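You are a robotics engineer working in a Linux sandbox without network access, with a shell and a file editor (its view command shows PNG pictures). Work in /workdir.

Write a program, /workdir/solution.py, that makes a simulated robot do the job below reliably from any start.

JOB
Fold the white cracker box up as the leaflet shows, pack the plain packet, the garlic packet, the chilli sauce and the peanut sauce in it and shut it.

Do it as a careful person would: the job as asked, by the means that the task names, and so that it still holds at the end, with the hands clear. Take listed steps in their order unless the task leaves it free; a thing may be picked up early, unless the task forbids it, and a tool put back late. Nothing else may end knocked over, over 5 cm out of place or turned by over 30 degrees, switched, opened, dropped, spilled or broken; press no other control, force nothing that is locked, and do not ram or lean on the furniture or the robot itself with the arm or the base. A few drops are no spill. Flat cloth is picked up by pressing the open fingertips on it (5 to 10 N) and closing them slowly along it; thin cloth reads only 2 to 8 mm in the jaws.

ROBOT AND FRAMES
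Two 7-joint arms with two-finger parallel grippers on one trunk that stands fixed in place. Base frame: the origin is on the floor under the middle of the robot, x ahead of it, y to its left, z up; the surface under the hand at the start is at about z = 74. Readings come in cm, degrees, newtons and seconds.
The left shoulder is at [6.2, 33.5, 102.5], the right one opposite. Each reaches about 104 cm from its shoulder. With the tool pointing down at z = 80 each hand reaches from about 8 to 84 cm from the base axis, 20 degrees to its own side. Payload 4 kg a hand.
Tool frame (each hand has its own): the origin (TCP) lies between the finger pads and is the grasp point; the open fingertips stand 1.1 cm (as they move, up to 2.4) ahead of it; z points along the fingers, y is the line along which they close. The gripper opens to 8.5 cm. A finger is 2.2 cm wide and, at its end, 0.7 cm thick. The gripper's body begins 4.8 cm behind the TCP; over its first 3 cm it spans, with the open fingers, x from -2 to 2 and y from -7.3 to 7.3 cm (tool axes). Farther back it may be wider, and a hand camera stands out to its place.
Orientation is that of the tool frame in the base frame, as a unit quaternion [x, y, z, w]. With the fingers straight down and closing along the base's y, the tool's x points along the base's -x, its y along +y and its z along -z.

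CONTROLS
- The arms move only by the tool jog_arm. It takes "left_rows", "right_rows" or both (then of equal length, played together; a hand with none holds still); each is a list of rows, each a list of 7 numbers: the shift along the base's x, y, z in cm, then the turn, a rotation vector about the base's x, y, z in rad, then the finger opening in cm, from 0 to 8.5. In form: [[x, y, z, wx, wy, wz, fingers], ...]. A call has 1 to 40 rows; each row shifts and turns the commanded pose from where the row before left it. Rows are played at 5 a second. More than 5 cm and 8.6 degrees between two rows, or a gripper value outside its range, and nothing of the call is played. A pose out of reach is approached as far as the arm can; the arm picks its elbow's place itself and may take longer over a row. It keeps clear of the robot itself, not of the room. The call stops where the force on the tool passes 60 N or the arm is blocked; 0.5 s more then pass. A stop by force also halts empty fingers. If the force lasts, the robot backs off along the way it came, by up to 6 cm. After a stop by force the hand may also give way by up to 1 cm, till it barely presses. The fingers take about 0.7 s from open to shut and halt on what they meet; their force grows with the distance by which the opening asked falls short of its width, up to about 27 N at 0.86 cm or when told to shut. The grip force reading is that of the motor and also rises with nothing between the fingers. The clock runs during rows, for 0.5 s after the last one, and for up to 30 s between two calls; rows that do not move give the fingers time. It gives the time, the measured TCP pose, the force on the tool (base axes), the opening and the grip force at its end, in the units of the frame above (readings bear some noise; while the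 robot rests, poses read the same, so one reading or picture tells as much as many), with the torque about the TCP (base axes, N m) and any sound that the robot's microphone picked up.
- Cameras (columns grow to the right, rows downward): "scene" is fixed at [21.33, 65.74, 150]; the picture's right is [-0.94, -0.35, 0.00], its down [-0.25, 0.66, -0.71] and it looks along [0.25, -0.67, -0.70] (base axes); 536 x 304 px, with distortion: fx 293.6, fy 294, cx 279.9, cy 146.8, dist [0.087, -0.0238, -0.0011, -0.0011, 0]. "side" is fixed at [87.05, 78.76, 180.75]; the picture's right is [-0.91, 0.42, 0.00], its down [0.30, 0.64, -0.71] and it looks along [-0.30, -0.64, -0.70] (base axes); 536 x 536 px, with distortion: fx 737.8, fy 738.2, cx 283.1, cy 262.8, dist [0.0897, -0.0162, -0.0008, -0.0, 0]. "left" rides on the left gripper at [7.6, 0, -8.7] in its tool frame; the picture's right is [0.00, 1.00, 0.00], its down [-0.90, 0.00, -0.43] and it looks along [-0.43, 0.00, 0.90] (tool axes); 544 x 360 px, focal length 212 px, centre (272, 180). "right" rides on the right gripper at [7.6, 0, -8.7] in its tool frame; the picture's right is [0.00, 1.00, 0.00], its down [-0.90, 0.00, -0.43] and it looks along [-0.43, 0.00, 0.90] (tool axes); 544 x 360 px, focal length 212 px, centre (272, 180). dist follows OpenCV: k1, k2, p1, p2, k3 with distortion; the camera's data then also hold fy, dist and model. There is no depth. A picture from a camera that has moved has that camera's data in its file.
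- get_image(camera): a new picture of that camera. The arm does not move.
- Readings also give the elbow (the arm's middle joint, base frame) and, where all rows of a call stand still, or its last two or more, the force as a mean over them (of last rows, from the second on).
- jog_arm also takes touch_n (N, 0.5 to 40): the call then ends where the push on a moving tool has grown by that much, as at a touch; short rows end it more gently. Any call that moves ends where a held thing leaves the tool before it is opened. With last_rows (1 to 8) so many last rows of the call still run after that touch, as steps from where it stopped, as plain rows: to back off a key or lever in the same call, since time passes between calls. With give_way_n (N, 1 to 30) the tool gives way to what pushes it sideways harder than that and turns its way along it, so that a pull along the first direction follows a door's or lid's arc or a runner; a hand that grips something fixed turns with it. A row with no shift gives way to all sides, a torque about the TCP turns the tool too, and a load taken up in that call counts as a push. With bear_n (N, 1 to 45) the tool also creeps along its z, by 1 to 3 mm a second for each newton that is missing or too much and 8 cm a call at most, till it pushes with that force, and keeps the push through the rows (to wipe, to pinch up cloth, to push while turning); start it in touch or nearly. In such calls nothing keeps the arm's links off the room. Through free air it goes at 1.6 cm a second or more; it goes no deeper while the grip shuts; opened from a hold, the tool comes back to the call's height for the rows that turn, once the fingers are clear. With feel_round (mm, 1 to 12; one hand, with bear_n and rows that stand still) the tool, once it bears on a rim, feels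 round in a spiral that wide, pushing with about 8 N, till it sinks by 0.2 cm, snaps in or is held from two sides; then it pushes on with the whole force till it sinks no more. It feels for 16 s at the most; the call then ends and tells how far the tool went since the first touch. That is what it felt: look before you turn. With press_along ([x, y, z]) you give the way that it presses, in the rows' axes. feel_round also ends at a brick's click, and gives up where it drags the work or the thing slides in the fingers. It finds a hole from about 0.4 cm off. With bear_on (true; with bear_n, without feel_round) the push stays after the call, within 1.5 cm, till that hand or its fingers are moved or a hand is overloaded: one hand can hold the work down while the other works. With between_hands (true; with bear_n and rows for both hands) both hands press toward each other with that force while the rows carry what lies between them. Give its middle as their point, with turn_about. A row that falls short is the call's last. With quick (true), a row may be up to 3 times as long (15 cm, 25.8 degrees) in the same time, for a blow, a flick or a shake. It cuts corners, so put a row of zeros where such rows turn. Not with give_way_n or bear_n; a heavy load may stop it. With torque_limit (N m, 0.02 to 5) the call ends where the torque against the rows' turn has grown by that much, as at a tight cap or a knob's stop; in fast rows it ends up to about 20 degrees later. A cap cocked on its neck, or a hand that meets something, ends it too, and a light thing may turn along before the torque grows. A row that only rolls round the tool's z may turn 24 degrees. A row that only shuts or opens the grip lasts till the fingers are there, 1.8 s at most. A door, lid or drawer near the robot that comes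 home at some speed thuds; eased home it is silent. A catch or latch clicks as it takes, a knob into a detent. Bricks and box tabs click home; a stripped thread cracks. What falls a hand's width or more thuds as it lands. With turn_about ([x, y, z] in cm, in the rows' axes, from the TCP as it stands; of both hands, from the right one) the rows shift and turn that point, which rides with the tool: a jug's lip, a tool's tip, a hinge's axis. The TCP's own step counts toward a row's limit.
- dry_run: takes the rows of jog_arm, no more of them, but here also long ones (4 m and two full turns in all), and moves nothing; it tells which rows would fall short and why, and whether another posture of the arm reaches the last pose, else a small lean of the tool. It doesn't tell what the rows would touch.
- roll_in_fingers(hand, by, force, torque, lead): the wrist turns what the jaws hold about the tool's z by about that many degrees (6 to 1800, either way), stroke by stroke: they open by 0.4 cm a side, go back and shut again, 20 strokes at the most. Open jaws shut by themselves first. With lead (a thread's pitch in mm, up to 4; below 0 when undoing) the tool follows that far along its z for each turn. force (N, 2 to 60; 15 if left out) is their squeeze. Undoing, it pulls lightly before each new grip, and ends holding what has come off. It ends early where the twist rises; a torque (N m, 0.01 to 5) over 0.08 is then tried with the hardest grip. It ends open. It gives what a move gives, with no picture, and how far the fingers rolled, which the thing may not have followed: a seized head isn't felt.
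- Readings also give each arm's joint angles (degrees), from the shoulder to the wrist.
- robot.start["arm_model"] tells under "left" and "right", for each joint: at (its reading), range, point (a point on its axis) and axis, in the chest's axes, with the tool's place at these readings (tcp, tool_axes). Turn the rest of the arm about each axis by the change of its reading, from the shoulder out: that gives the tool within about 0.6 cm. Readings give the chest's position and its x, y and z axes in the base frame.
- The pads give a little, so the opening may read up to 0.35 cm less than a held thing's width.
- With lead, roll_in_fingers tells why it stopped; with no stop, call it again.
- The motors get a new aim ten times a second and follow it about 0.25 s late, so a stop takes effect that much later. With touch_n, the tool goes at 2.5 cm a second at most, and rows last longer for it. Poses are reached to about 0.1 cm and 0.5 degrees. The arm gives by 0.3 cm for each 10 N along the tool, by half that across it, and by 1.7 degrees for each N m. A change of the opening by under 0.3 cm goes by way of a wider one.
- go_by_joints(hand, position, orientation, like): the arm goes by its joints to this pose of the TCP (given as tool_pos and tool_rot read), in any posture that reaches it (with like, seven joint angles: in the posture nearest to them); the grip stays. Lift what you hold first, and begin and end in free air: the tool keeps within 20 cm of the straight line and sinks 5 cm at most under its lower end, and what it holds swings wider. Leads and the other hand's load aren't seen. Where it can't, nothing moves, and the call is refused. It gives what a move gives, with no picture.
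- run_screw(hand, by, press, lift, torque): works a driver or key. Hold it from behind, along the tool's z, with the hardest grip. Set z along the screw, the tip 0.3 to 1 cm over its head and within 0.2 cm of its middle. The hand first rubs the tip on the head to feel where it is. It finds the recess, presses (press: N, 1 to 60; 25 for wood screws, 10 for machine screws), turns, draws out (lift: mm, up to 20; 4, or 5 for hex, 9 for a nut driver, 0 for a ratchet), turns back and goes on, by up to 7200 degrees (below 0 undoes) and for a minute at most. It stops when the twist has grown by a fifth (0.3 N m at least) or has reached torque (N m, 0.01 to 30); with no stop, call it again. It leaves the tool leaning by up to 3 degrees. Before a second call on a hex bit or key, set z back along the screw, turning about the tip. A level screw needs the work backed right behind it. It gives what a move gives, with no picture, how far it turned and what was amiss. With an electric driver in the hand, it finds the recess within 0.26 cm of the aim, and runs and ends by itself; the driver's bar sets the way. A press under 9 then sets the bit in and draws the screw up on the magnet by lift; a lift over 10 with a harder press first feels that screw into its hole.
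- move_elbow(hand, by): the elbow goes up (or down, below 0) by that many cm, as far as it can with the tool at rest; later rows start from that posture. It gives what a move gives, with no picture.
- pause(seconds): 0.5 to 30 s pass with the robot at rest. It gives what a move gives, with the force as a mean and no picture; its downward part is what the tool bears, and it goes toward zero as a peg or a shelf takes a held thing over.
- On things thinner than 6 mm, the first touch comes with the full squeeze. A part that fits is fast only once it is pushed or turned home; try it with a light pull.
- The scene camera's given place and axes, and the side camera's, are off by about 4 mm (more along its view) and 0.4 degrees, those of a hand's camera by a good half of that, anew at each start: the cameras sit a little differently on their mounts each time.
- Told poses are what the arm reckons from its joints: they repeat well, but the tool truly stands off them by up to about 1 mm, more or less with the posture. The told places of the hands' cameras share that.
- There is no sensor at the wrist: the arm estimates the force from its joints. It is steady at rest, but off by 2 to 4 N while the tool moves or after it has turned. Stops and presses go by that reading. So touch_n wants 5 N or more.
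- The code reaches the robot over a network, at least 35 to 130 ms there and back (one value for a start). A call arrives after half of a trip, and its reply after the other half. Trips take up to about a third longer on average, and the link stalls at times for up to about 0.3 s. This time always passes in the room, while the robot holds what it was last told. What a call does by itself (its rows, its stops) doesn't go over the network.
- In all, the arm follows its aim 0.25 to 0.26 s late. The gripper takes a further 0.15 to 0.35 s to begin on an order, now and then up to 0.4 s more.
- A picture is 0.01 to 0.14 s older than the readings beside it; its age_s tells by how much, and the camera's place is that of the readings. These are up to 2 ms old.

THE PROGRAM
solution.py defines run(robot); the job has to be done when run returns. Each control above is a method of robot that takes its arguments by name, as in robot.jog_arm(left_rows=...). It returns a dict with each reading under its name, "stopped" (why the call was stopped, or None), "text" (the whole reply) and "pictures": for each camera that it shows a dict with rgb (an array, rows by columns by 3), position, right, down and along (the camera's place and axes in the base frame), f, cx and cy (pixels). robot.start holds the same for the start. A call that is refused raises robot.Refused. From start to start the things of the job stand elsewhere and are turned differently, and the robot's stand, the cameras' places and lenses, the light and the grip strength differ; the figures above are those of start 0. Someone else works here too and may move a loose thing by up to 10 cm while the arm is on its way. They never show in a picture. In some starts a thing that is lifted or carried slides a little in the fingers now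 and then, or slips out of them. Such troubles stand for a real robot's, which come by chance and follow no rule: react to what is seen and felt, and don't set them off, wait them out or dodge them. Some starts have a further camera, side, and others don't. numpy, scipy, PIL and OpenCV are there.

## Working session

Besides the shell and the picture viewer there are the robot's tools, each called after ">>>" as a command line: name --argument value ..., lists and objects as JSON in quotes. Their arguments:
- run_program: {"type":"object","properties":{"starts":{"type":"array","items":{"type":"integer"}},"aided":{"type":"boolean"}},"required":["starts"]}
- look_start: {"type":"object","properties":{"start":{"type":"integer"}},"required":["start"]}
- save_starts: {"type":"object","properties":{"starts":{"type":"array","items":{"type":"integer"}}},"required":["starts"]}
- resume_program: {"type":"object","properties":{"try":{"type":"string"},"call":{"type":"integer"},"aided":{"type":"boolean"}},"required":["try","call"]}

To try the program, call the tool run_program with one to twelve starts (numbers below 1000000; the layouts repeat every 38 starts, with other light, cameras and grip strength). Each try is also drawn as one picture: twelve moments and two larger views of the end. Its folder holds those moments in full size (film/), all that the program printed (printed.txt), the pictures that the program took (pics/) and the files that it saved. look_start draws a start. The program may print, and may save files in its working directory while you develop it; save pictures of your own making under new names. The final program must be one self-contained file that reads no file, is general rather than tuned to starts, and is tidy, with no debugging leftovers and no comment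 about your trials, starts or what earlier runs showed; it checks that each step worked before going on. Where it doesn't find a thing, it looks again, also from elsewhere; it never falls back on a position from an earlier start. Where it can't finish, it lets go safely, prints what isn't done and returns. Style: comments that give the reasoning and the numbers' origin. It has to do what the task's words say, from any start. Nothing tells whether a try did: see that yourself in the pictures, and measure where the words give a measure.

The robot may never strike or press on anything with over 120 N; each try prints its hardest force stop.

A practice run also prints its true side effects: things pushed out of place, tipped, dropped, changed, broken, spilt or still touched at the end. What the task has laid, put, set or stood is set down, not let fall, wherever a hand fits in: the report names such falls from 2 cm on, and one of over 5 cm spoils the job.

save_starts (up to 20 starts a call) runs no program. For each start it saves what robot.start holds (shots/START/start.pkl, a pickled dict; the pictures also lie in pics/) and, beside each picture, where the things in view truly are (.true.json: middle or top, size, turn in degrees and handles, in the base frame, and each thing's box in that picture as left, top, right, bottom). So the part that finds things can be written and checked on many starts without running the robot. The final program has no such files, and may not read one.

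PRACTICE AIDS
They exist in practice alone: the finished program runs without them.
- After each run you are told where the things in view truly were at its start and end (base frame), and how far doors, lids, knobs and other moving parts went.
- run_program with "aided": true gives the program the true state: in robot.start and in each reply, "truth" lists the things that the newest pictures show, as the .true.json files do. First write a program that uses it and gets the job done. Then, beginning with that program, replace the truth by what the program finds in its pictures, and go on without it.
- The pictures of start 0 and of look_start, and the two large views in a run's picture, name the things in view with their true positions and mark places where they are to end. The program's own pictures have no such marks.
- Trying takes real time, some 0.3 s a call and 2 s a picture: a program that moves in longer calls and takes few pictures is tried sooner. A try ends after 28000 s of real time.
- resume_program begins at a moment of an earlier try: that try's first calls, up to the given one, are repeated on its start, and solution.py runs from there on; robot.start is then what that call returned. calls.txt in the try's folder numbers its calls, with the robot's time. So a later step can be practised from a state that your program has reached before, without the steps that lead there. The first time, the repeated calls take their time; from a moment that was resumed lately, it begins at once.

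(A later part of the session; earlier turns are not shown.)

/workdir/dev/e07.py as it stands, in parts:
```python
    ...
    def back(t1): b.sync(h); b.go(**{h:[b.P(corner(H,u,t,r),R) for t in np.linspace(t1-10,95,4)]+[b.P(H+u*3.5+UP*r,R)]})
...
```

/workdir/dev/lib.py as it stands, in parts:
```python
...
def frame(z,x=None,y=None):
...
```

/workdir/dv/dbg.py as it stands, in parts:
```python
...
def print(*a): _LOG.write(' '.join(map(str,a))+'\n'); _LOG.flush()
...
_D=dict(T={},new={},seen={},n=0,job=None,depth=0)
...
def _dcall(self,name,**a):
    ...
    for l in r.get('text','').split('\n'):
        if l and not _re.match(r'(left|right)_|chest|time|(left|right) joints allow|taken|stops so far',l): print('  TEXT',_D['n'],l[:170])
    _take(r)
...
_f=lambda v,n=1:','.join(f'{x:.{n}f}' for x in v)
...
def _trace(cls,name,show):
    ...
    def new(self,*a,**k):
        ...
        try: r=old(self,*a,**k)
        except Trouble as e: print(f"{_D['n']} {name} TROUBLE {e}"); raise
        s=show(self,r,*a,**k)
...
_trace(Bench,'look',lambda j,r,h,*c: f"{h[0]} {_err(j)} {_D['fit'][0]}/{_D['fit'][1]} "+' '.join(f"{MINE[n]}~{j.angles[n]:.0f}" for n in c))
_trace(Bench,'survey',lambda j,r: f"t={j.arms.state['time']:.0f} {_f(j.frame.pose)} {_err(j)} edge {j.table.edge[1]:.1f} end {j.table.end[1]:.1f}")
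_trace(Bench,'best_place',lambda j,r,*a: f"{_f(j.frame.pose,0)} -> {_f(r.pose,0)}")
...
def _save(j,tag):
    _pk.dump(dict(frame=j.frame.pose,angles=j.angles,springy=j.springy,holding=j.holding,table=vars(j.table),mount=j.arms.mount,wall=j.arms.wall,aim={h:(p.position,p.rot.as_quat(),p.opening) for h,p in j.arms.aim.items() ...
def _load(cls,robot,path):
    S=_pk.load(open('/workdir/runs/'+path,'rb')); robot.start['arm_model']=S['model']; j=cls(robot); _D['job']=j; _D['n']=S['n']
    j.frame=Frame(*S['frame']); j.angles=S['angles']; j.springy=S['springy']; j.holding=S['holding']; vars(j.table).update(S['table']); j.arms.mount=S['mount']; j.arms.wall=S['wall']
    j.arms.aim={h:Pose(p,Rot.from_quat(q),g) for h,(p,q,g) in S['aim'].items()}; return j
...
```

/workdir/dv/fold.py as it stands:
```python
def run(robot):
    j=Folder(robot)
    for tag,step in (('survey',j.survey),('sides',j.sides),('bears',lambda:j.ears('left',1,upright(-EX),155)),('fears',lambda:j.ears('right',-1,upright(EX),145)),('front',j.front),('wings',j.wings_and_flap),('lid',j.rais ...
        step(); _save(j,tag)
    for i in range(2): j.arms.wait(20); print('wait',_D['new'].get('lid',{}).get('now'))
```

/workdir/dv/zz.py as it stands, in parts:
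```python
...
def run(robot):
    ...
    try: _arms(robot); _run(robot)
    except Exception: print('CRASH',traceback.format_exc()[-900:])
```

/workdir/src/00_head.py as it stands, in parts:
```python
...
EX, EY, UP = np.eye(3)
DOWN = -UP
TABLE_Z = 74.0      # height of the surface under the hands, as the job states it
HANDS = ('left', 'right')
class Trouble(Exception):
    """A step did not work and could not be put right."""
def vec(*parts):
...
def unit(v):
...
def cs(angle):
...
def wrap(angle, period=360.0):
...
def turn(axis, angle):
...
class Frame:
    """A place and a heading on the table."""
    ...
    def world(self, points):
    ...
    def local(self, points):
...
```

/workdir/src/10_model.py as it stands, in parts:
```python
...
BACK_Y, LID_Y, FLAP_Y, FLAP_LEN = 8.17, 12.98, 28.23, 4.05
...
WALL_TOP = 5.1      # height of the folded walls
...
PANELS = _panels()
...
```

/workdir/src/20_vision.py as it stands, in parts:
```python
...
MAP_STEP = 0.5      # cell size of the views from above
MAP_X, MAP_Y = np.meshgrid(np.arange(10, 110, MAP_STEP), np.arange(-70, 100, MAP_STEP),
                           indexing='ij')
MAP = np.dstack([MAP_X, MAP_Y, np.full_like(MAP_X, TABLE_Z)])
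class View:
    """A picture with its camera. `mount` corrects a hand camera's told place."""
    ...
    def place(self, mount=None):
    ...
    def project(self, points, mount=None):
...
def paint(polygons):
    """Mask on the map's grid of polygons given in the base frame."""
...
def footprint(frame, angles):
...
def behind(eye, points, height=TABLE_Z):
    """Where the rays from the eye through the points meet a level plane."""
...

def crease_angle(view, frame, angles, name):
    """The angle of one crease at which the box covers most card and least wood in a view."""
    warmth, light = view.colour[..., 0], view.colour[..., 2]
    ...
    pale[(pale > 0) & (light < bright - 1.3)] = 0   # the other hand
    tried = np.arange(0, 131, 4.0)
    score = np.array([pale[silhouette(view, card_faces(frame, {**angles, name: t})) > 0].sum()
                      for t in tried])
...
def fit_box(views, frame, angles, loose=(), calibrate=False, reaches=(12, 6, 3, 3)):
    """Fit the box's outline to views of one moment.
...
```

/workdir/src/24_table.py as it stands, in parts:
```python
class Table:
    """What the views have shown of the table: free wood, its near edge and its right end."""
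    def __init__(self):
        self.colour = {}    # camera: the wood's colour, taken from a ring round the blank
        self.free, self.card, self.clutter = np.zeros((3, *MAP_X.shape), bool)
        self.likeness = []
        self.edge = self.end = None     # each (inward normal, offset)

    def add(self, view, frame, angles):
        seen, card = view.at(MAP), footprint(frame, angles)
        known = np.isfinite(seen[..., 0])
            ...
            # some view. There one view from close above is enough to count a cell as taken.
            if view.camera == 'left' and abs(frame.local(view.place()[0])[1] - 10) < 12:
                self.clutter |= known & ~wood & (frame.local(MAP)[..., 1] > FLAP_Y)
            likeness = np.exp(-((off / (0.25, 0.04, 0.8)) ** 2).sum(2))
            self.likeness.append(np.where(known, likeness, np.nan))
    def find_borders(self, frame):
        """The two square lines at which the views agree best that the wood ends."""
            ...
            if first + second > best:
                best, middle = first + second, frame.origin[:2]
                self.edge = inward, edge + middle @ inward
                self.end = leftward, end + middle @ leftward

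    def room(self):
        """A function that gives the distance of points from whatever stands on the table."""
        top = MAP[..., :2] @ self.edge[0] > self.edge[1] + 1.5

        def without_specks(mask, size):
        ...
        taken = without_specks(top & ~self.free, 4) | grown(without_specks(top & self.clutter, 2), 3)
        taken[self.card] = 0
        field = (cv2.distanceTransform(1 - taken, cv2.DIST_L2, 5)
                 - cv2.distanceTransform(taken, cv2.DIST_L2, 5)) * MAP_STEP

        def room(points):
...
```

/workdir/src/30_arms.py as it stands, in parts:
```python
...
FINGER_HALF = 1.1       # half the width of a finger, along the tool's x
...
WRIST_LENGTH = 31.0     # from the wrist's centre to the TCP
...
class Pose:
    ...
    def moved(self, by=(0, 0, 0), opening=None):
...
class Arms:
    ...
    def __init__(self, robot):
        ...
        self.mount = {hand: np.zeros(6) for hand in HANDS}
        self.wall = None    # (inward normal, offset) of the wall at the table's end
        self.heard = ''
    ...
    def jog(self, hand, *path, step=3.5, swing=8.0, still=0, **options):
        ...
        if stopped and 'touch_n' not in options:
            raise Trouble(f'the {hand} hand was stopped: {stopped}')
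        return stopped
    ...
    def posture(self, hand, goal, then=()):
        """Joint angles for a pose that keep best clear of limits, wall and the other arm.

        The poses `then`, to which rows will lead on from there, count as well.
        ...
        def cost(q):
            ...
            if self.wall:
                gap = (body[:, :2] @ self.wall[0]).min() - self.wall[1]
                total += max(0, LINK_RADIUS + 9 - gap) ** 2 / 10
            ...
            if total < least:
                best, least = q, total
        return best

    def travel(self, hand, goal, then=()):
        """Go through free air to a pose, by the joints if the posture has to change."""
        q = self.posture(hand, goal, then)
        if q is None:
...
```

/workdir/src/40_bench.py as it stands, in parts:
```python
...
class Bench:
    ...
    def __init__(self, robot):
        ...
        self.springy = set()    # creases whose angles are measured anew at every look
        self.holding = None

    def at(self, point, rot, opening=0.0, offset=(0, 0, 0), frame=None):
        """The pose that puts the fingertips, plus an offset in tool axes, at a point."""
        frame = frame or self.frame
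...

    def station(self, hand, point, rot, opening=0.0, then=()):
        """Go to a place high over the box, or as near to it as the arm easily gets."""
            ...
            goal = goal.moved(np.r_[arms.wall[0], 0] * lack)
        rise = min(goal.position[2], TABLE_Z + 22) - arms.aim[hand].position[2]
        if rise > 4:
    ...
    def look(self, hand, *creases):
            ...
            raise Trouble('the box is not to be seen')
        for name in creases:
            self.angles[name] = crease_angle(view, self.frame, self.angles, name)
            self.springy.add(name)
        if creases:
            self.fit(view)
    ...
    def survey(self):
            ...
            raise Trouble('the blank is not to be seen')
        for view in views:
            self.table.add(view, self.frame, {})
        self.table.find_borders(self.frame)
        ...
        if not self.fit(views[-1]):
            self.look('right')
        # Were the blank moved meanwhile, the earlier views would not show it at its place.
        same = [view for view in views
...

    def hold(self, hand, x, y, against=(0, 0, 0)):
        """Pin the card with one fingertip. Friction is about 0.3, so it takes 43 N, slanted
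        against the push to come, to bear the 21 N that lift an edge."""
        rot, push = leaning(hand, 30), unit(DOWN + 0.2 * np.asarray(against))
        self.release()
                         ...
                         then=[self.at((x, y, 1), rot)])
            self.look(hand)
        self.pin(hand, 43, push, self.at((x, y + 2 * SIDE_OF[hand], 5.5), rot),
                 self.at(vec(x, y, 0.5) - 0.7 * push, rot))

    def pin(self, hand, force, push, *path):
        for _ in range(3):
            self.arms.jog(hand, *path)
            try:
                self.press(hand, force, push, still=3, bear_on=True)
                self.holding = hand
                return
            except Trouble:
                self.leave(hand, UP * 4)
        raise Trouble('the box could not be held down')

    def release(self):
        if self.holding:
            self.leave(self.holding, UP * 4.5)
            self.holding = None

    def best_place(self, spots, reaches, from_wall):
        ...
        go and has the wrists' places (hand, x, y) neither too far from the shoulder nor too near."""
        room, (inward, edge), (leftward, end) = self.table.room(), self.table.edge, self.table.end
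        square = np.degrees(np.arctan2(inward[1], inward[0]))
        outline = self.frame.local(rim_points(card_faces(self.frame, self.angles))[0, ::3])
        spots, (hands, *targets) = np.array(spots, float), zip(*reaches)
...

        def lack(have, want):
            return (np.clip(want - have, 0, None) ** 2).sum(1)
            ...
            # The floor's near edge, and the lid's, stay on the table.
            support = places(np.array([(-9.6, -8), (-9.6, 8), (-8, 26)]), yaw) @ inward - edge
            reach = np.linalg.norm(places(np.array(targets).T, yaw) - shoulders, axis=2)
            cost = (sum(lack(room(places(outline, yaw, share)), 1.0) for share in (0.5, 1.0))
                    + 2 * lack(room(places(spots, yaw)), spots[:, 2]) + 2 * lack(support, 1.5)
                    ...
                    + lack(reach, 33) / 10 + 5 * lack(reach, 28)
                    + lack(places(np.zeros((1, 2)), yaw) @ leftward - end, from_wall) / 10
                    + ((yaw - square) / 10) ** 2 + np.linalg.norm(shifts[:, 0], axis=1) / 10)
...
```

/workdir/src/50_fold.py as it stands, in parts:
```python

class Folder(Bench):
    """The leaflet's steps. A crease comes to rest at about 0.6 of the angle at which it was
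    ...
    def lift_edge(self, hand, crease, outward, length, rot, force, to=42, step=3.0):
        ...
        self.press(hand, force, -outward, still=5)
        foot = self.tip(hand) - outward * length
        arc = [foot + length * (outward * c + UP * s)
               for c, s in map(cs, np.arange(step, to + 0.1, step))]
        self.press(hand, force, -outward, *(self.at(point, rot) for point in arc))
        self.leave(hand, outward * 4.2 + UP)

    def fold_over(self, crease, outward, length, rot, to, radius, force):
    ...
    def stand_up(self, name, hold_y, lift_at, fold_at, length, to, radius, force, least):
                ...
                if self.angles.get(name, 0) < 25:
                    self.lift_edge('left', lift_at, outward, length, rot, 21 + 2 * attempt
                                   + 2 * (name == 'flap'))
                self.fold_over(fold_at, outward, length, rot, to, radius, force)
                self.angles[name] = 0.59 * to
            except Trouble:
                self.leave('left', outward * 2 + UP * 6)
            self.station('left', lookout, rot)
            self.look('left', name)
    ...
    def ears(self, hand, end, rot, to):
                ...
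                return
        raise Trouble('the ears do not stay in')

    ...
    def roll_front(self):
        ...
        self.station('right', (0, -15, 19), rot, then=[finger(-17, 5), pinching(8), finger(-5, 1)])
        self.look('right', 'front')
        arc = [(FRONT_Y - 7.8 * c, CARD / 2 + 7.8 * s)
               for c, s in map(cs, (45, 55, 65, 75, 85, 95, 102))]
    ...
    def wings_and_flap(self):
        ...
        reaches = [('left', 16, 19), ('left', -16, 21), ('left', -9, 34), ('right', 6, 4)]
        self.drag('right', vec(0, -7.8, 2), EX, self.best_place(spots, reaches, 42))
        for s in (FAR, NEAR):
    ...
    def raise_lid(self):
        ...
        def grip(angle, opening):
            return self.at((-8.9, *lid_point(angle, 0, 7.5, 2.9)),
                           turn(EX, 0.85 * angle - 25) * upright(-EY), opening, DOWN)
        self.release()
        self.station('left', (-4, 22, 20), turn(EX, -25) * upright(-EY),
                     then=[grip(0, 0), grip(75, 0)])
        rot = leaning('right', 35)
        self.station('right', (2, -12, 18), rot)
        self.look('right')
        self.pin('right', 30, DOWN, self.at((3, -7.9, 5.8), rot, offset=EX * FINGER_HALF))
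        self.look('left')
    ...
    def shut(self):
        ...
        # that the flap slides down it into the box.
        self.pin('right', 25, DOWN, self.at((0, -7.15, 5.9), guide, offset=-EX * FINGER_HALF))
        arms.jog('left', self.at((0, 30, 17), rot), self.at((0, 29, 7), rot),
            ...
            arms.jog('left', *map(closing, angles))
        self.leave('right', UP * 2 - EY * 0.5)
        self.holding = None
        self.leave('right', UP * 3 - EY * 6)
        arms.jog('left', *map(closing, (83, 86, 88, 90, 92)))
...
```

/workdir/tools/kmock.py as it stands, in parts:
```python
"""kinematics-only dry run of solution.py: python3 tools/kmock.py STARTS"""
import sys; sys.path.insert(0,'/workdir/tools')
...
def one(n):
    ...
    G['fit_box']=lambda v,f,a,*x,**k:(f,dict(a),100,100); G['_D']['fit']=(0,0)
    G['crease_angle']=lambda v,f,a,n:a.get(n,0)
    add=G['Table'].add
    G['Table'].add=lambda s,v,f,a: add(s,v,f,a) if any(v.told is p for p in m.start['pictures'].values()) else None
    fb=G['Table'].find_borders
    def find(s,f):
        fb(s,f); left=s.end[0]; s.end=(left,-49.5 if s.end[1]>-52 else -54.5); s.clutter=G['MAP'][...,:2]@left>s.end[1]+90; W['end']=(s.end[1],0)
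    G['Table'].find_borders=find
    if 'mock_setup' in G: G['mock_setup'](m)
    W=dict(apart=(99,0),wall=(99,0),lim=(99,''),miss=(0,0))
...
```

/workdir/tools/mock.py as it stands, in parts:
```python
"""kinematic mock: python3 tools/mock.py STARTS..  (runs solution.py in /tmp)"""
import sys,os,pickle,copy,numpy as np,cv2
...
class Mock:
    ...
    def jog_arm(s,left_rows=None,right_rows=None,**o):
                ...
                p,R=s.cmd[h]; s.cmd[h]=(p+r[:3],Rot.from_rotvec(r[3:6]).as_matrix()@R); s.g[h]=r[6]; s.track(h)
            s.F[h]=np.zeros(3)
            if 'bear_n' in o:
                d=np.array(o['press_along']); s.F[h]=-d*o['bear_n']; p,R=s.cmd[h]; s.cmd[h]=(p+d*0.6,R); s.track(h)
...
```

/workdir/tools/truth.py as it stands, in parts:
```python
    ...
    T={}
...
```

View /workdir/view/a.png

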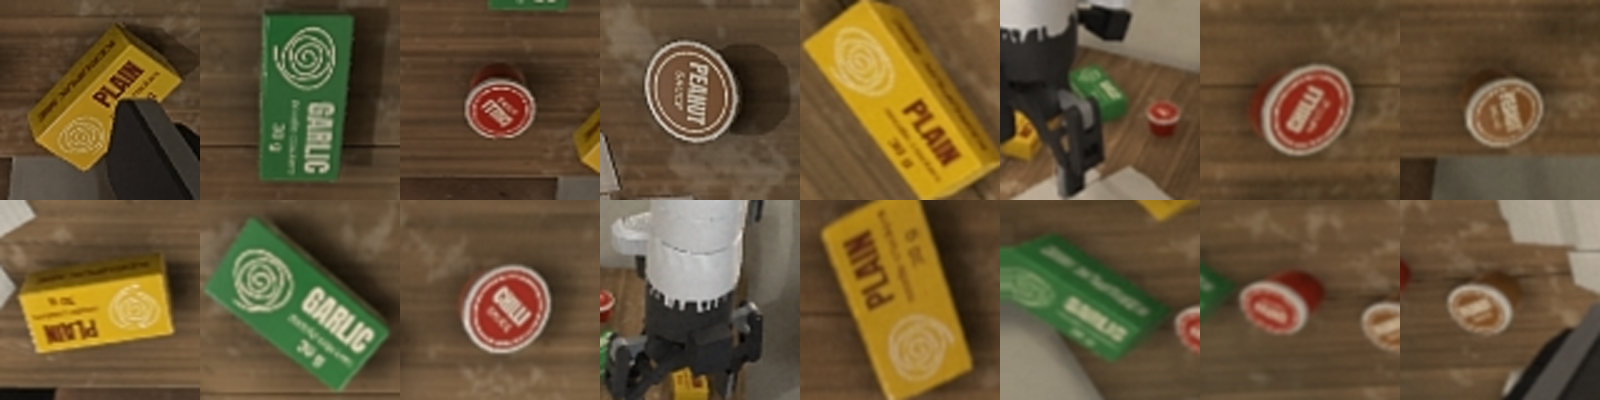

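```bash
cd /workdir && cat > src/26_goods.py <<'E'


# ---------------------------------------------------------------------------------------
# The goods. Colours are (warmth, redness) less those of the wood, as read off pictures.
# ---------------------------------------------------------------------------------------

PLAIN, GARLIC, CHILLI, PEANUT = 'plain packet', 'garlic packet', 'chilli sauce', 'peanut sauce'
PACKETS, CUPS = (PLAIN, GARLIC), (CHILLI, PEANUT)
GOODS_HEIGHT = 3.4
PACKET_HALF = vec(5.0, 2.5)
CUP_RADIUS = 2.4


def packet_corners(pose, base=0.0):
    corners = [(x, y, base + z) for x in (-1, 1) for y in (-1, 1) for z in (0, GOODS_HEIGHT)]
    return Frame(*pose).world(np.array(corners) * (*PACKET_HALF, 1))


def find_packet(view, wood, name, base=0.0):
    """(pose, doubt) of the yellow or the green packet; doubt is the outline's misfit in cm."""
    warmth, redness, light = np.moveaxis(np.nan_to_num(view.colour - wood), -1, 0)
    mask = (redness < -0.16) & (light > -1.8) & (warmth > 0.25 if name == PLAIN else warmth < -0.1)
    mask = cv2.morphologyEx(mask.astype(np.uint8), cv2.MORPH_OPEN, np.ones((2, 2)), anchor=(0, 0))
    mask = cv2.morphologyEx(mask, cv2.MORPH_CLOSE, np.ones((7, 7)))
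    eye, axes = view.place()
    ways = np.array([cs(angle) for angle in range(0, 360, 10)]).T
    best = None, np.inf
    for contour in cv2.findContours(mask, cv2.RETR_EXTERNAL, cv2.CHAIN_APPROX_NONE)[0]:
        if cv2.contourArea(contour) < 60:
            continue
        pixels = contour[:, 0] + 0.75
        rays = np.c_[(pixels - view.centre) / view.focal, np.ones(len(pixels))] @ axes
        if rays[:, 2].max() > -0.2:
            continue
        flat = behind(eye, eye + rays, TABLE_Z + base + 0.7 * GOODS_HEIGHT)[:, :2]
        middle, (first, second), yaw = cv2.minAreaRect(flat.astype(np.float32))
        extent = (pixels @ ways).max(0)
        scale = np.linalg.norm(eye - (*middle, TABLE_Z)) / view.focal[0]

        def misses(pose):
            corners = np.nan_to_num(view.project(packet_corners(pose, base)))
            return ((corners @ ways).max(0) - extent) * scale
        fit = least_squares(misses, (*middle, yaw + 90 * (second > first)), x_scale=(1, 1, 10),
                            loss='soft_l1', f_scale=0.2)
        doubt = np.sqrt(np.mean(fit.fun ** 2))
        if doubt < min(best[1], 1.5):
            best = vec(*fit.x[:2], wrap(fit.x[2], 180)), doubt
    return best


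def find_cups(view, wood, around, span, base=0.0):
    """{name: (pose, contrast)} of the cups within `span` of a point, found by their white rims."""
    step = 0.2
    offsets = np.arange(-span, span + 0.01, step)
    grid = np.dstack(np.meshgrid(around[0] + offsets, around[1] + offsets,
                                 TABLE_Z + base + GOODS_HEIGHT, indexing='ij'))
    colour = view.at(grid) - wood
    white = (colour[..., 2] - colour[..., 0]).astype(np.float32)
    rows, columns = np.indices(white.shape, np.float32)

    def ring(values, radius):
        return np.array([cv2.remap(values, columns + np.float32(s * radius / step),
                                   rows + np.float32(c * radius / step), cv2.INTER_LINEAR,
                                   borderValue=np.nan) for c, s in map(cs, range(0, 360, 18))])
    rise = np.nan_to_num(ring(white, CUP_RADIUS - 0.2) - ring(white, CUP_RADIUS + 0.5))
    # A rim must stand out nearly all round, and its lid must be red or brown.
    score = np.percentile(rise, 20, axis=0)
    lid = cv2.blur(np.nan_to_num(colour, nan=-9).astype(np.float32), (13, 13))
    score[(lid[..., 0] < -0.3) | (lid[..., 1] < -0.07)] = 0
    found = {}
    for name, right_colour in ((CHILLI, lid[..., 1] > 0.1), (PEANUT, lid[..., 1] < 0.07)):
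        i, j = np.unravel_index((score * right_colour).argmax(), score.shape)
        if score[i, j] * right_colour[i, j] > 0.25:
            weight = np.clip(rise.mean(0) - 0.7 * rise[:, i, j].mean(), 0, None)
            weight *= np.hypot(rows - i, columns - j) < 4
            middle = (grid[..., :2] * weight[..., None]).sum((0, 1)) / weight.sum()
            found[name] = vec(*middle, 0), score[i, j]
    return found
E
cat > tools/t9.py <<'E'
from src import *
import sys,time
N=PACKETS+CUPS; E={}
def test(tag,v,wood,T):
    out={n:find_packet(v,wood,n) for n in PACKETS}; out={n:x for n,x in out.items() if x[0] is not None}
    out.update(find_cups(v,wood,(60,-25 if T[PLAIN]['centre'][1]<0 else 15),34))
    for n in N:
        if n not in T: continue
        k=(v.camera if not v.hand else 'hand',n)
        if n not in out: E.setdefault(k,[]).append([np.nan]*4); continue
        p,q=out[n]; e=p[:2]-T[n]['centre'][:2]; a=wrap(p[2]-T[n]['yaw'],180) if n in PACKETS else 0
        if np.linalg.norm(e)>2.5: print('BAD',tag,v.camera,n,e.round(1),round(q,2))
        E.setdefault(k,[]).append([*e,a,q])
t0=time.time()
for s in range(0,38,2):
    T=truth(s); P=start(s)['pictures']; f=Frame(*truepose(T))
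    for cam in('scene',):
        v=View(cam,P[cam],8.5); t=Table(); t.add(v,f,{})
        if cam in t.colour: test(s,v,t.colour[cam],T)
for s in (0,12,21,33):
    S=pickle.load(open(f'/workdir/runs/042_start{s}/s_survey.pkl','rb'))
    for r in dumps(f'042_start{s}','0[01]*_right'): test(r['f'][-24:],mkview(r,S['mount']),S['table']['colour']['right'],truth(s))
print(time.time()-t0)
for k,e in E.items():
    e=np.array(e); g=e[np.hypot(e[:,0],e[:,1])<2.5]; print(k,len(g),'/',len(e),'mean',g.mean(0),'sd',g.std(0),'q',g[:,3].min().round(2),g[:,3].max().round(2))
E
python3 tools/t9.py; python3 - <<'E'
import sys; sys.path.insert(0,'/workdir/tools')
from src import *
W={}
for s in range(38):
    T=truth(s); rows=[]
    for n in PACKETS+CUPS:
        if n not in T: continue
        c=T[n]['centre']; r=np.hypot(c[0]-6.2,c[1]+33.5)
        if r>66 or c[1]<-42: rows.append(f"{n[:2]}({c[0]:.0f},{c[1]:.0f}"+(f",{wrap(T[n]['yaw'],180):.0f})" if n in PACKETS else ')'))
    if rows: print(s,*rows,end=' | ')
E
```

```text
BAD 2 scene plain packet [ 2.4 -2.3] 0.29
BAD 2 scene garlic packet [ 2.8 -3.1] 0.21
BAD 4 scene peanut sauce [-0.6  2.6] 0.31
BAD 14 scene plain packet [-0.  -2.9] 0.2
BAD 14 scene garlic packet [ 0.3 -3. ] 0.29
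BAD 34 scene plain packet [ 3.4 -4.3] 1.35
3.237929105758667
('scene', 'plain packet') 16 / 19 mean [ 0.24 -0.09 -6.12  0.32] sd [ 0.72  1.01 18.26  0.22] q 0.15 0.87
('scene', 'garlic packet') 14 / 19 mean [ 0.54 -0.3  -5.87  0.45] sd [ 0.73  0.91 17.19  0.33] q 0.16 1.38
('scene', 'chilli sauce') 1 / 19 mean [0.71 0.85 0.   0.28] sd [0. 0. 0. 0.] q 0.28 0.28
('scene', 'peanut sauce') 4 / 19 mean [-0.09  0.8   0.    0.31] sd [0.27 0.53 0.   0.05] q 0.28 0.39
('hand', 'plain packet') 7 / 12 mean [-0.15  0.03 -0.    0.33] sd [0.14 0.23 1.05 0.3 ] q 0.15 1.04
('hand', 'garlic packet') 5 / 12 mean [-0.16 -0.09  0.09  0.22] sd [0.11 0.14 0.7  0.05] q 0.16 0.29
('hand', 'chilli sauce') 6 / 12 mean [-0.17  0.07  0.    0.67] sd [0.13 0.17 0.   0.17] q 0.38 0.95
('hand', 'peanut sauce') 4 / 12 mean [-0.1   0.    0.    0.71] sd [0.14 0.18 0.   0.2 ] q 0.55 1.05
1 pl(60,15,-68) ga(67,23,-21) ch(75,30) pe(86,25) | 2 ch(79,-36) | 3 ga(61,-43,11) | 4 pl(37,-47,-80) ch(48,-44) pe(64,-44) | 6 pe(43,-43) | 9 ga(60,-45,-82) | 10 pl(44,-43,2) ch(77,-32) pe(69,-44) | 11 ga(44,-42,34) ch(72,-17) | 12 pl(74,-34,-90) ga(68,-46,-40) ch(56,-44) | 13 pl(52,-44,66) ch(66,-45) | 14 pe(77,-26) | 15 ga(54,-43,-3) ch(74,-40) | 16 pe(78,-28) | 17 pe(72,-26) | 18 ch(51,-44) | 19 ga(79,-32,60) pe(78,-20) | 20 ga(42,-43,-59) ch(65,-48) | 25 pe(83,-29) | 26 pl(42,-43,-68) pe(69,-44) | 28 pe(63,-44) | 32 pe(61,-42) | 33 ga(71,-43,38) ch(74,-32) pe(76,-23) | 34 ga(50,-44,-21) ch(74,-45) | 35 ga(60,-44,-31) pe(75,-36) | 36 pl(53,-47,46) | 
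```

```bash
cd /workdir && python3 - <<'E'
s=open('src/24_table.py').read()
s=s.replace('''        self.free, self.card, self.clutter = np.zeros((3, *MAP_X.shape), bool)
''','''        self.free, self.card, self.clutter = np.zeros((3, *MAP_X.shape), bool)
        self.frame = None   # at the corner where the near edge meets the wall, x along the wall
''')
s=s.replace('''        self.edge = self.end = None     # each (inward normal, offset)
''','')
s=s.replace("def add(self, view, frame, angles):\n        seen, card = view.at(MAP), footprint(frame, angles)","def add(self, view, frame, over_racks=False):\n        seen, card = view.at(MAP), footprint(frame, {})")
s=s.replace('''            if view.camera == 'left' and abs(frame.local(view.place()[0])[1] - 10) < 12:
                self.clutter |= known & ~wood & (frame.local(MAP)[..., 1] > FLAP_Y)
''','''            if over_racks:
                beyond = self.frame.local(MAP)[..., 1] > self.frame.local(frame.world(EY * 24))[1]
                self.clutter = known & ~wood & beyond
''')
s=s.replace('''                best, middle = first + second, frame.origin[:2]
                self.edge = inward, edge + middle @ inward
                self.end = leftward, end + middle @ leftward
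''','''                best = first + second
                self.frame = Frame(*(frame.origin[:2] + edge * inward + end * leftward), heading)
''')
s=s.replace('''    def room(self):
        """A function that gives the distance of points from whatever stands on the table."""
        top = MAP[..., :2] @ self.edge[0] > self.edge[1] + 1.5
''','''    def room(self, outlines=()):
        """A function that gives the distance of points from whatever stands on the table."""
        top = self.frame.local(MAP)[..., 0] > 1.5
''')
s=s.replace("        taken[self.card] = 0\n","        taken[self.card] = 0\n        taken |= paint(outlines)\n")
open('src/24_table.py','w').write(s)

s=open('src/26_goods.py').read()
s=s.replace('''def find_packet(''','''def outline(name, pose):
    """Corners of a polygon round one of the goods on the table."""
    if name in PACKETS:
        return packet_corners(pose)[[0, 2, 6, 4]]
    return Frame(*pose).world([(*vec(*cs(a)) * CUP_RADIUS, 0) for a in range(0, 360, 30)])


def find_packet(''',1)
s+='''

def find_goods(view, wood, around, span, base=0.0):
    """{name: pose} of the goods that a view shows whole."""
    found = {name: pose for name, (pose, _) in find_cups(view, wood, around, span, base).items()}
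    for name in PACKETS:
        pose, doubt = find_packet(view, wood, name, base)
        if doubt < 0.6:
            found[name] = pose
    return found
'''
open('src/26_goods.py','w').write(s)

s=open('src/30_arms.py').read()
s=s.replace("        self.wall = None    # (inward normal, offset) of the wall at the table's end","        self.wall = None    # a frame whose x runs along the wall at the table's right end")
s=s.replace("gap = (body[:, :2] @ self.wall[0]).min() - self.wall[1]","gap = self.wall.local(body)[:, 1].min()")
s=s.replace('''        """Joint angles for a pose that keep best clear of limits, wall and the other arm.
''','''        """(cost, joint angles) for a pose, best clear of limits, wall and the other arm.
''')
s=s.replace("                best, least = q, total\n        return best","                best, least = q, total\n        return least, best")
s=s.replace("q = self.posture(hand, goal, then)","_, q = self.posture(hand, goal, then)")
s=s.replace("raise Trouble(f'the {hand} hand was stopped: {stopped}')","raise Trouble(f'a move of the {hand} hand ended early: {stopped}')")
open('src/30_arms.py','w').write(s)

s=open('src/40_bench.py').read()
s=s.replace("        self.holding = None\n\n    def at(","        self.holding = None\n        self.goods = {}         # name: (x, y, heading) where it was last seen on the table\n\n    def at(")
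a=s.index("    def station("); b=s.index("        rise = min(")
s=s[:a]+'''    def station(self, hand, point, rot, opening=0.0, then=(), frame=None):
        """Go to a place high over the table, or as near to it as the arm easily gets."""
        arms, goal = self.arms, self.at(point, rot, opening, frame=frame)
        inward = unit((arms.chain[hand].shoulder - goal.position) * (1, 1, 0))
        while arms.chain[hand].stretch(goal) > EASY_STRETCH:
            goal = goal.moved(inward)
        wrist = goal.position - goal.rot.apply(UP) * WRIST_LENGTH
        goal = goal.moved(arms.wall.rot.apply(EY) * max(0, 19 - arms.wall.local(wrist)[1]))
'''+s[b:]
a=s.index("        for view in views:\n            self.table.add"); b=s.index("    def hold(")
s=s[:a]+'''        self.map_table(views)
        # The right hand starts close to the wall, where a change of posture would swing it.
        square = Frame(*self.frame.origin[:2], self.table.frame.yaw)
        self.station('left', (-3, 22, 30), upright(-EX), 8.5, frame=square)
        arms.jog('right', Pose((42, -20, TABLE_Z + 30), arms.aim['right'].rot, 8.5))
        # Seen with the camera on two different sides, a mount's error and the blank's pose
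        # can be told apart.
        views = []
        for hand, y, cameras in (('left', 8, (-EY, -EX)), ('right', -3, (EX, -EY))):
            for camera in cameras:
                self.station(hand, (-1, y, 29), upright(camera), 8.5, frame=square)
                views.append(arms.view(hand))
            if hand == 'left':
                self.map_table(views)
                lid = self.table.frame.local(self.frame.world(EY * FLAP_Y))
                self.station(hand, (19, lid[1], 29), upright(-EX), 8.5, frame=self.table.frame)
                racks = arms.view(hand)
        if not self.fit(views[-1]):
            self.look('right')
        # Were the blank moved meanwhile, the earlier views would not show it at its place.
        same = [view for view in views + [racks]
                if np.abs(fit_box([view], self.frame, {})[0].pose - self.frame.pose).max() < 1.2]
        self.frame = fit_box(same, self.frame, {}, calibrate=True)[0]
        self.table.add(racks, self.frame, over_racks=True)
        self.map_table(views[2:] + [arms.view('scene')])
        self.map_table(self.seek(PACKETS + CUPS))

    def map_table(self, views):
        for view in views:
            self.table.add(view, self.frame)
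        self.table.find_borders(self.frame)
        self.arms.wall = self.table.frame

    def seek(self, names):
        """Look over the table's right part from one place after another till all are seen."""
        views, missing = [], set(names)
        for x, y in ((24, 21), (38, 24), (12, 24), (26, 38), (20, 58)):
            self.station('right', (x, y, 29), upright(-EY), 8.5, frame=self.table.frame)
            views.append(self.arms.view('right'))
            found = find_goods(views[-1], self.table.colour['right'],
                               self.arms.pose('right').position, 34)
            self.goods.update((name, found[name]) for name in missing & set(found))
            missing -= set(found)
            if not missing:
                break
        return views

'''+s[b:]
s=s.replace("push = leaning(hand, 30), unit(DOWN + 0.2 * np.asarray(against))","push = leaning(hand, 30), unit(DOWN + 0.4 * np.asarray(against))")
s=s.replace("self.at(vec(x, y, 0.5) - 0.7 * push, rot))","self.at(vec(x, y, 0.85) - 0.4 * push, rot))")
a=s.index("    def pin("); b=s.index("    def release(")
s=s[:a]+'''    def pin(self, hand, force, push, *path):
        """Go down a path that ends 0.4 short of the card, and lean on it by the arm's own spring
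        of about 35 N per cm. Unlike a regulated push, that stays steady while the card is worked."""
        arms, push = self.arms, self.frame.rot.apply(push)
        arms.jog(hand, *path, still=1)
        self.holding, deeper = hand, 0.4 + 0.6 * force / 35
        for _ in range(6):
            arms.jog(hand, arms.aim[hand].moved(push * deeper), step=0.4, still=2)
            deeper = (force + arms.force(hand) @ push) / 40
            if abs(deeper) < 0.06:
                return
        raise Trouble('the box could not be held down')

'''+s[b:]
s=s.replace('''            self.leave(self.holding, UP * 4.5)
''','''            self.arms.jog(self.holding, self.arms.aim[self.holding].moved(UP * 5))
''')
a=s.index("        room, (inward, edge)"); b=s.index("        outline = self.frame.local")
s=s[:a]+'''        room = self.table.room([outline(*item) for item in self.goods.items()])
        table, square = self.table.frame, self.table.frame.yaw
'''+s[b:]
s=s.replace("        outline = self.frame.local(rim","        rim = self.frame.local(rim").replace("places(outline, yaw, share)), 1.0) for share in (0.5, 1.0))","places(rim, yaw, share)).min(1)[:, None], 1.0) * 20\n                        for share in (0.3, 0.65, 1.0))")
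s=s.replace("support = places(np.array([(-9.6, -8), (-9.6, 8), (-8, 26)]), yaw) @ inward - edge","support = on_table(places(np.array([(-9.6, -8), (-9.6, 8), (-8, 26)]), yaw))[..., 0]")
s=s.replace("lack(places(np.zeros((1, 2)), yaw) @ leftward - end, from_wall)","lack(on_table(places(np.zeros((1, 2)), yaw))[..., 1], from_wall)")
s=s.replace('''        def lack(have''','''        def on_table(points):
            return (points - table.origin[:2]) @ table.rot.as_matrix()[:2, :2]

        def lack(have''')
s=s.replace('''        for name in creases:
            self.angles[name] = crease_angle(view, self.frame, self.angles, name)
            self.springy.add(name)
''','''        for name in creases:
            self.angles[name] = crease_angle(view, self.frame, self.angles, name)
            self.springy.add(name)
''')
open('src/40_bench.py','w').write(s)

s=open('src/20_vision.py').read()
s=s.replace('''def crease_angle(view, frame, angles, name):
    """The angle of one crease at which the box covers most card and least wood in a view."""''','''def crease_angle(view, frame, angles, name, tried=range(0, 131, 4)):
    """The angle of one crease at which the box covers most card and least wood in a view."""''')
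s=s.replace("    tried = np.arange(0, 131, 4.0)\n","    tried = np.array(tried, float)\n")
open('src/20_vision.py','w').write(s)

s=open('src/50_fold.py').read()
s=s.replace('''                    self.lift_edge('left', lift_at, outward, length, rot, 21 + 2 * attempt
                                   + 2 * (name == 'flap'))
                self.fold_over(fold_at, outward, length, rot, to, radius, force)
                self.angles[name] = 0.59 * to
''','''                    self.lift_edge('left', lift_at, outward, length, rot, 21 + 2 * attempt
                                   + 2 * (name == 'flap'))
                self.fold_over(fold_at, outward, length, rot, to, radius, force)
                # Ears that hang on the panel have met the floor and stay bent back.
                self.angles.update({ear: BENT_BACK for ear in PANELS if PANELS[ear][0] == name})
                self.angles[name] = 0.59 * to
''')
s=s.replace('''class Folder(Bench):''','''BENT_BACK = -42.0


class Folder(Bench):''')
s=s.replace('''        foot = self.tip(hand) - outward * length
''','''        foot = self.tip(hand) - outward * length
        # The card slides a little before the holding finger takes the load.
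        slid = np.clip((foot - crease) @ outward - FINGER_HALF, -1.2, 0) * outward
        self.frame = Frame(*self.frame.world(slid)[:2], self.frame.yaw)
        foot -= slid
''')
a=s.index("        self.look(hand)\n        for _ in range(3):"); b=s.index("        raise Trouble('the ears")
s=s[:a]+'''        self.look(hand)
        for _ in range(3):
            for name in names:
                self.fold_ear(hand, name[1], end, rot, to)
                self.angles[name] = 0.58 * to
            self.station(hand, lookout, rot)
            view = self.look(hand)
            # An ear that is in has card behind it; one that is not shows against the wood.
            names = [name for name in names if crease_angle(
                view, self.frame, self.angles, name, (BENT_BACK, -20, 0, 0.58 * to)) <= 0]
            if not names:
                return
'''+s[b:]
s=s.replace("        self.look('right', 'front')\n","        self.look('right')\n")
s=s.replace("self.leave('right', UP * 2 - EY * 0.5)\n        self.holding = None\n        self.leave('right', UP * 3 - EY * 6)","self.holding = None\n        self.leave('right', UP * 2.5 - EY * 0.5)\n        self.leave('right', UP * 3 - EY * 6)")
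s=s.replace("self.at((3, -7.9, 5.8), rot, offset=EX * FINGER_HALF))","self.at((3, -7.9, WALL_TOP + 0.4), rot, offset=EX * FINGER_HALF))")
s=s.replace("self.at((0, -7.15, 5.9), guide,","self.at((0, -7.15, WALL_TOP + 0.65), guide,")
open('src/50_fold.py','w').write(s)

s=open('dv/dbg.py').read()
s=s.replace("edge {j.table.edge[1]:.1f} end {j.table.end[1]:.1f}\"","table {_f(j.table.frame.pose)} goods {len(j.goods)}\"")
s=s.replace("holding=j.holding,","holding=j.holding,goods=j.goods,wall=0,").replace("wall=j.arms.wall,","").replace("table=vars(j.table)","table=dict(vars(j.table),frame=j.table.frame.pose)")
s=s.replace("j.arms.wall=S['wall']","j.arms.wall=j.table.frame=Frame(*j.table.frame); j.goods=S['goods']")
s=s.replace("print('  TEXT',_D['n'],l[:170])","print('  TEXT',_D['n'],l[:110],*[_f(self.force(h),0) for h in HANDS if 'stop' in l])").replace("TROUBLE {e}","TROUBLE {str(e)[:70]}")
open('dv/dbg.py','w').write(s)
s=open('dv/zz.py').read()
s=s.replace("    except Exception:","    except Trouble as e: print('GAVE UP',str(e)[:100])\n    except Exception:")
open('dv/zz.py','w').write(s)
s=open('tools/kmock.py').read()
s=s.replace("G['crease_angle']=lambda v,f,a,n:a.get(n,0)","G['crease_angle']=lambda v,f,a,n,*x:a.get(n,0)\n    G['find_goods']=lambda *a,**k:{n:np.r_[T[n]['centre'][:2],T[n]['yaw']] for n in G['PACKETS']+G['CUPS'] if n in T}")
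s=s.replace("lambda s,v,f,a: add(s,v,f,a) if","lambda s,v,f,**k: add(s,v,f) if")
a=s.index("        fb(s,f); left"); b=s.index("    G['Table'].find_borders=find")
s=s[:a]+"""        fb(s,f); x,y,h=s.frame.pose
        if n%38!=1: y=-49.5 if y>-52 else -54.5 if y>-57 else -59.5; s.frame=G['Frame'](max(x,29.5),y,0)
        s.clutter=s.frame.local(G['MAP'])[...,1]>90; W['end']=(y if n%38!=1 else -49.5,0); s.colour.setdefault('right',0)
"""+s[b:]
open('tools/kmock.py','w').write(s)
s=open('tools/mock.py').read()
s=s.replace("            s.F[h]=np.zeros(3)\n            if 'bear_n'","            s.F[h]=np.zeros(3)\n            if 'bear_n'")
open('tools/mock.py','w').write(s)
s=open('tools/kmock.py').read()
s=s.replace("    if 'mock_setup'","""    def pin(j,h,f,push,*path): j.arms.jog(h,*path); j.holding=h
    G['Bench'].pin=pin
    if 'mock_setup'""")
open('tools/kmock.py','w').write(s)
E
cat > src/60_pack.py <<'E'


# Where the goods go: the packets lengthwise at the near side, the cups beside them. That
# leaves a finger's thickness between the rows and room for the wings and the flap.
SLOTS = {PLAIN: vec(-3.0, 3.3, 0), GARLIC: vec(-3.0, -2.9, 0),
         CHILLI: vec(5.2, 3.0, 0), PEANUT: vec(5.2, -2.95, 0)}
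GRIP_HEIGHT = 0.9       # of the fingertips over the foot of what they take
CARRY_HEIGHT = 4.3      # clears the other goods, and is no height to fall from
GRIP_OPENING = 7.0


def hand_balls(pose):
    """The gripper and its camera as balls: centres and radii."""
    half = pose.opening / 2
    balls = [(7.6, 0, -10, 3.0), (0, 0, -15, 4.8), (0, 0, -23, 4.8)]
    for s in (-1, 1):
        balls += [(0, s * (half + 0.2), 0.8, 1.1), (0, s * (half + 0.8), -2, 1.4),
                  (0, s * (half + 1.1), -5.5, 2.0), (0, s * 2.6, -9, 3.8)]
    balls = np.array(balls)
    return pose.position + pose.rot.apply(balls[:, :3]), balls[:, 3]


class Packer(Folder):

    def grasps(self, name):
        """Ways to take one of the goods, the best first: (pose on it, pose over its slot)."""
        arms, (x, y, yaw) = self.arms, self.goods[name]
        others = paint(outline(*item) for item in self.goods.items() if item[0] != name)
        others = cv2.distanceTransform(1 - others, cv2.DIST_L2, 5) * MAP_STEP
        tall = self.table.room(free=[outline(*item) for item in self.goods.values() and self.first_seen.items()])
        return others, tall
E
rm src/60_pack.py; ./build fold.py; export OMP_NUM_THREADS=1 OPENBLAS_NUM_THREADS=1; python3 tools/kmock.py 0 12 21 33 | sed 's/ end-[0-9.]*@0//; s/\[[-0-9,]*\]//'; tail -3 /tmp/kmock0.txt
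```

```text
0 t451 c202 apart2.7@32 wall3@200 lim5@202l miss0@237 | 42,2,9 -> 40,1,4 ; 40,1,4 -> 42,-15,8 
12 t450 c203 apart2.1@206 wall10.9@17 lim0@206l miss0.8@207 | 59,-14,-27 -> 49,-8,8 ; 49,-8,8 -> 51,-16,4 
21 t431 c193 apart-1.3@192 wall9.6@12 lim0@192l miss2.5@193 | 45,3,27 -> 46,2,27 ; 45,3,27 -> 50,-10,27 
33 t454 c205 apart2.7@32 wall7.2@119 lim0@11r miss0@240 | 64,-1,-3 -> 50,-2,0 ; 50,-2,0 -> 52,-4,4 
== shut call 236
wait None
wait None
```

```bash
cd /workdir && export OMP_NUM_THREADS=1 OPENBLAS_NUM_THREADS=1; python3 tools/kmock.py 0 12 21 33 | cut -d'|' -f1; grep -E "^(19[0-9]|2[0-9][0-9]) " /tmp/kmock12.txt | cut -c1-40
```

```text
0 t451 c202 apart2.7@32 wall3@200 lim5@202l[50,35,21,140,-108,32,154] miss0@237 end-49.5@0 
12 t450 c203 apart2.1@206 wall10.9@17 lim0@206l[63,73,26,23,-2,117,38] miss0.8@207 end-59.5@0 
21 t431 c193 apart-1.3@192 wall9.6@12 lim0@192l[61,72,35,28,-20,117,21] miss2.5@193 end-49.5@0 
33 t454 c205 apart2.7@32 wall7.2@119 lim0@11r[74,21,75,97,-21,78,-175] miss0@240 end-49.5@0 
193 fold_over  
196 look l  0/0 FL~86 
196 wings_and_flap DONE t=348 
201 look r  0/0  
203 look l  0/0  
217 look l  0/0 BW~40 
217 raise_lid DONE t=376 
222 look r  0/0  
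237 look r  0/0 LID~92 
237 shut DONE t=410 
```

```bash
cd /workdir && python3 - <<'E'
s=open('src/50_fold.py').read()
s=s.replace("0.85 * angle - 25","0.8 * angle - 35").replace("turn(EX, -25) * upright(-EY)","turn(EX, -35) * upright(-EY)").replace("self.station('left', (-4, 22, 20), turn","self.station('left', (-4, 24, 18), turn").replace("rot = leaning('right', 35)","rot = leaning('right', 28)").replace("reaches, 42))","reaches, 44))")
open('src/50_fold.py','w').write(s)
E
./build fold.py; export OMP_NUM_THREADS=1 OPENBLAS_NUM_THREADS=1; python3 tools/kmock.py 0 12 21 10| sed 's/ end-[0-9.]*@0//'
```

```text
0 t454 c202 apart-4.3@213 wall4.5@118 lim1@202l[-17,68,-68,144,-49,-38,113] miss0@237 | 42,2,9 -> 40,1,4 ; 40,1,4 -> 42,-15,8 
12 t452 c204 apart2.7@32 wall10.9@17 lim13@96r[24,31,-1,132,1,18,-17] miss0@239 | 59,-14,-27 -> 49,-8,8 ; 49,-8,8 -> 51,-16,4 
21 t436 c194 apart-4.6@201 wall9.6@12 lim0@190l[-10,60,-70,145,-48,-49,84] miss2.6@191 | 45,3,27 -> 46,2,27 ; 45,3,27 -> 50,-10,27 
10 t451 c201 apart-5@212 wall9.9@22 lim0@204l[14,50,-61,94,-134,-72,175] miss0@236 | 54,-14,-12 -> 46,0,4 ; 46,0,4 -> 48,-11,8 
```

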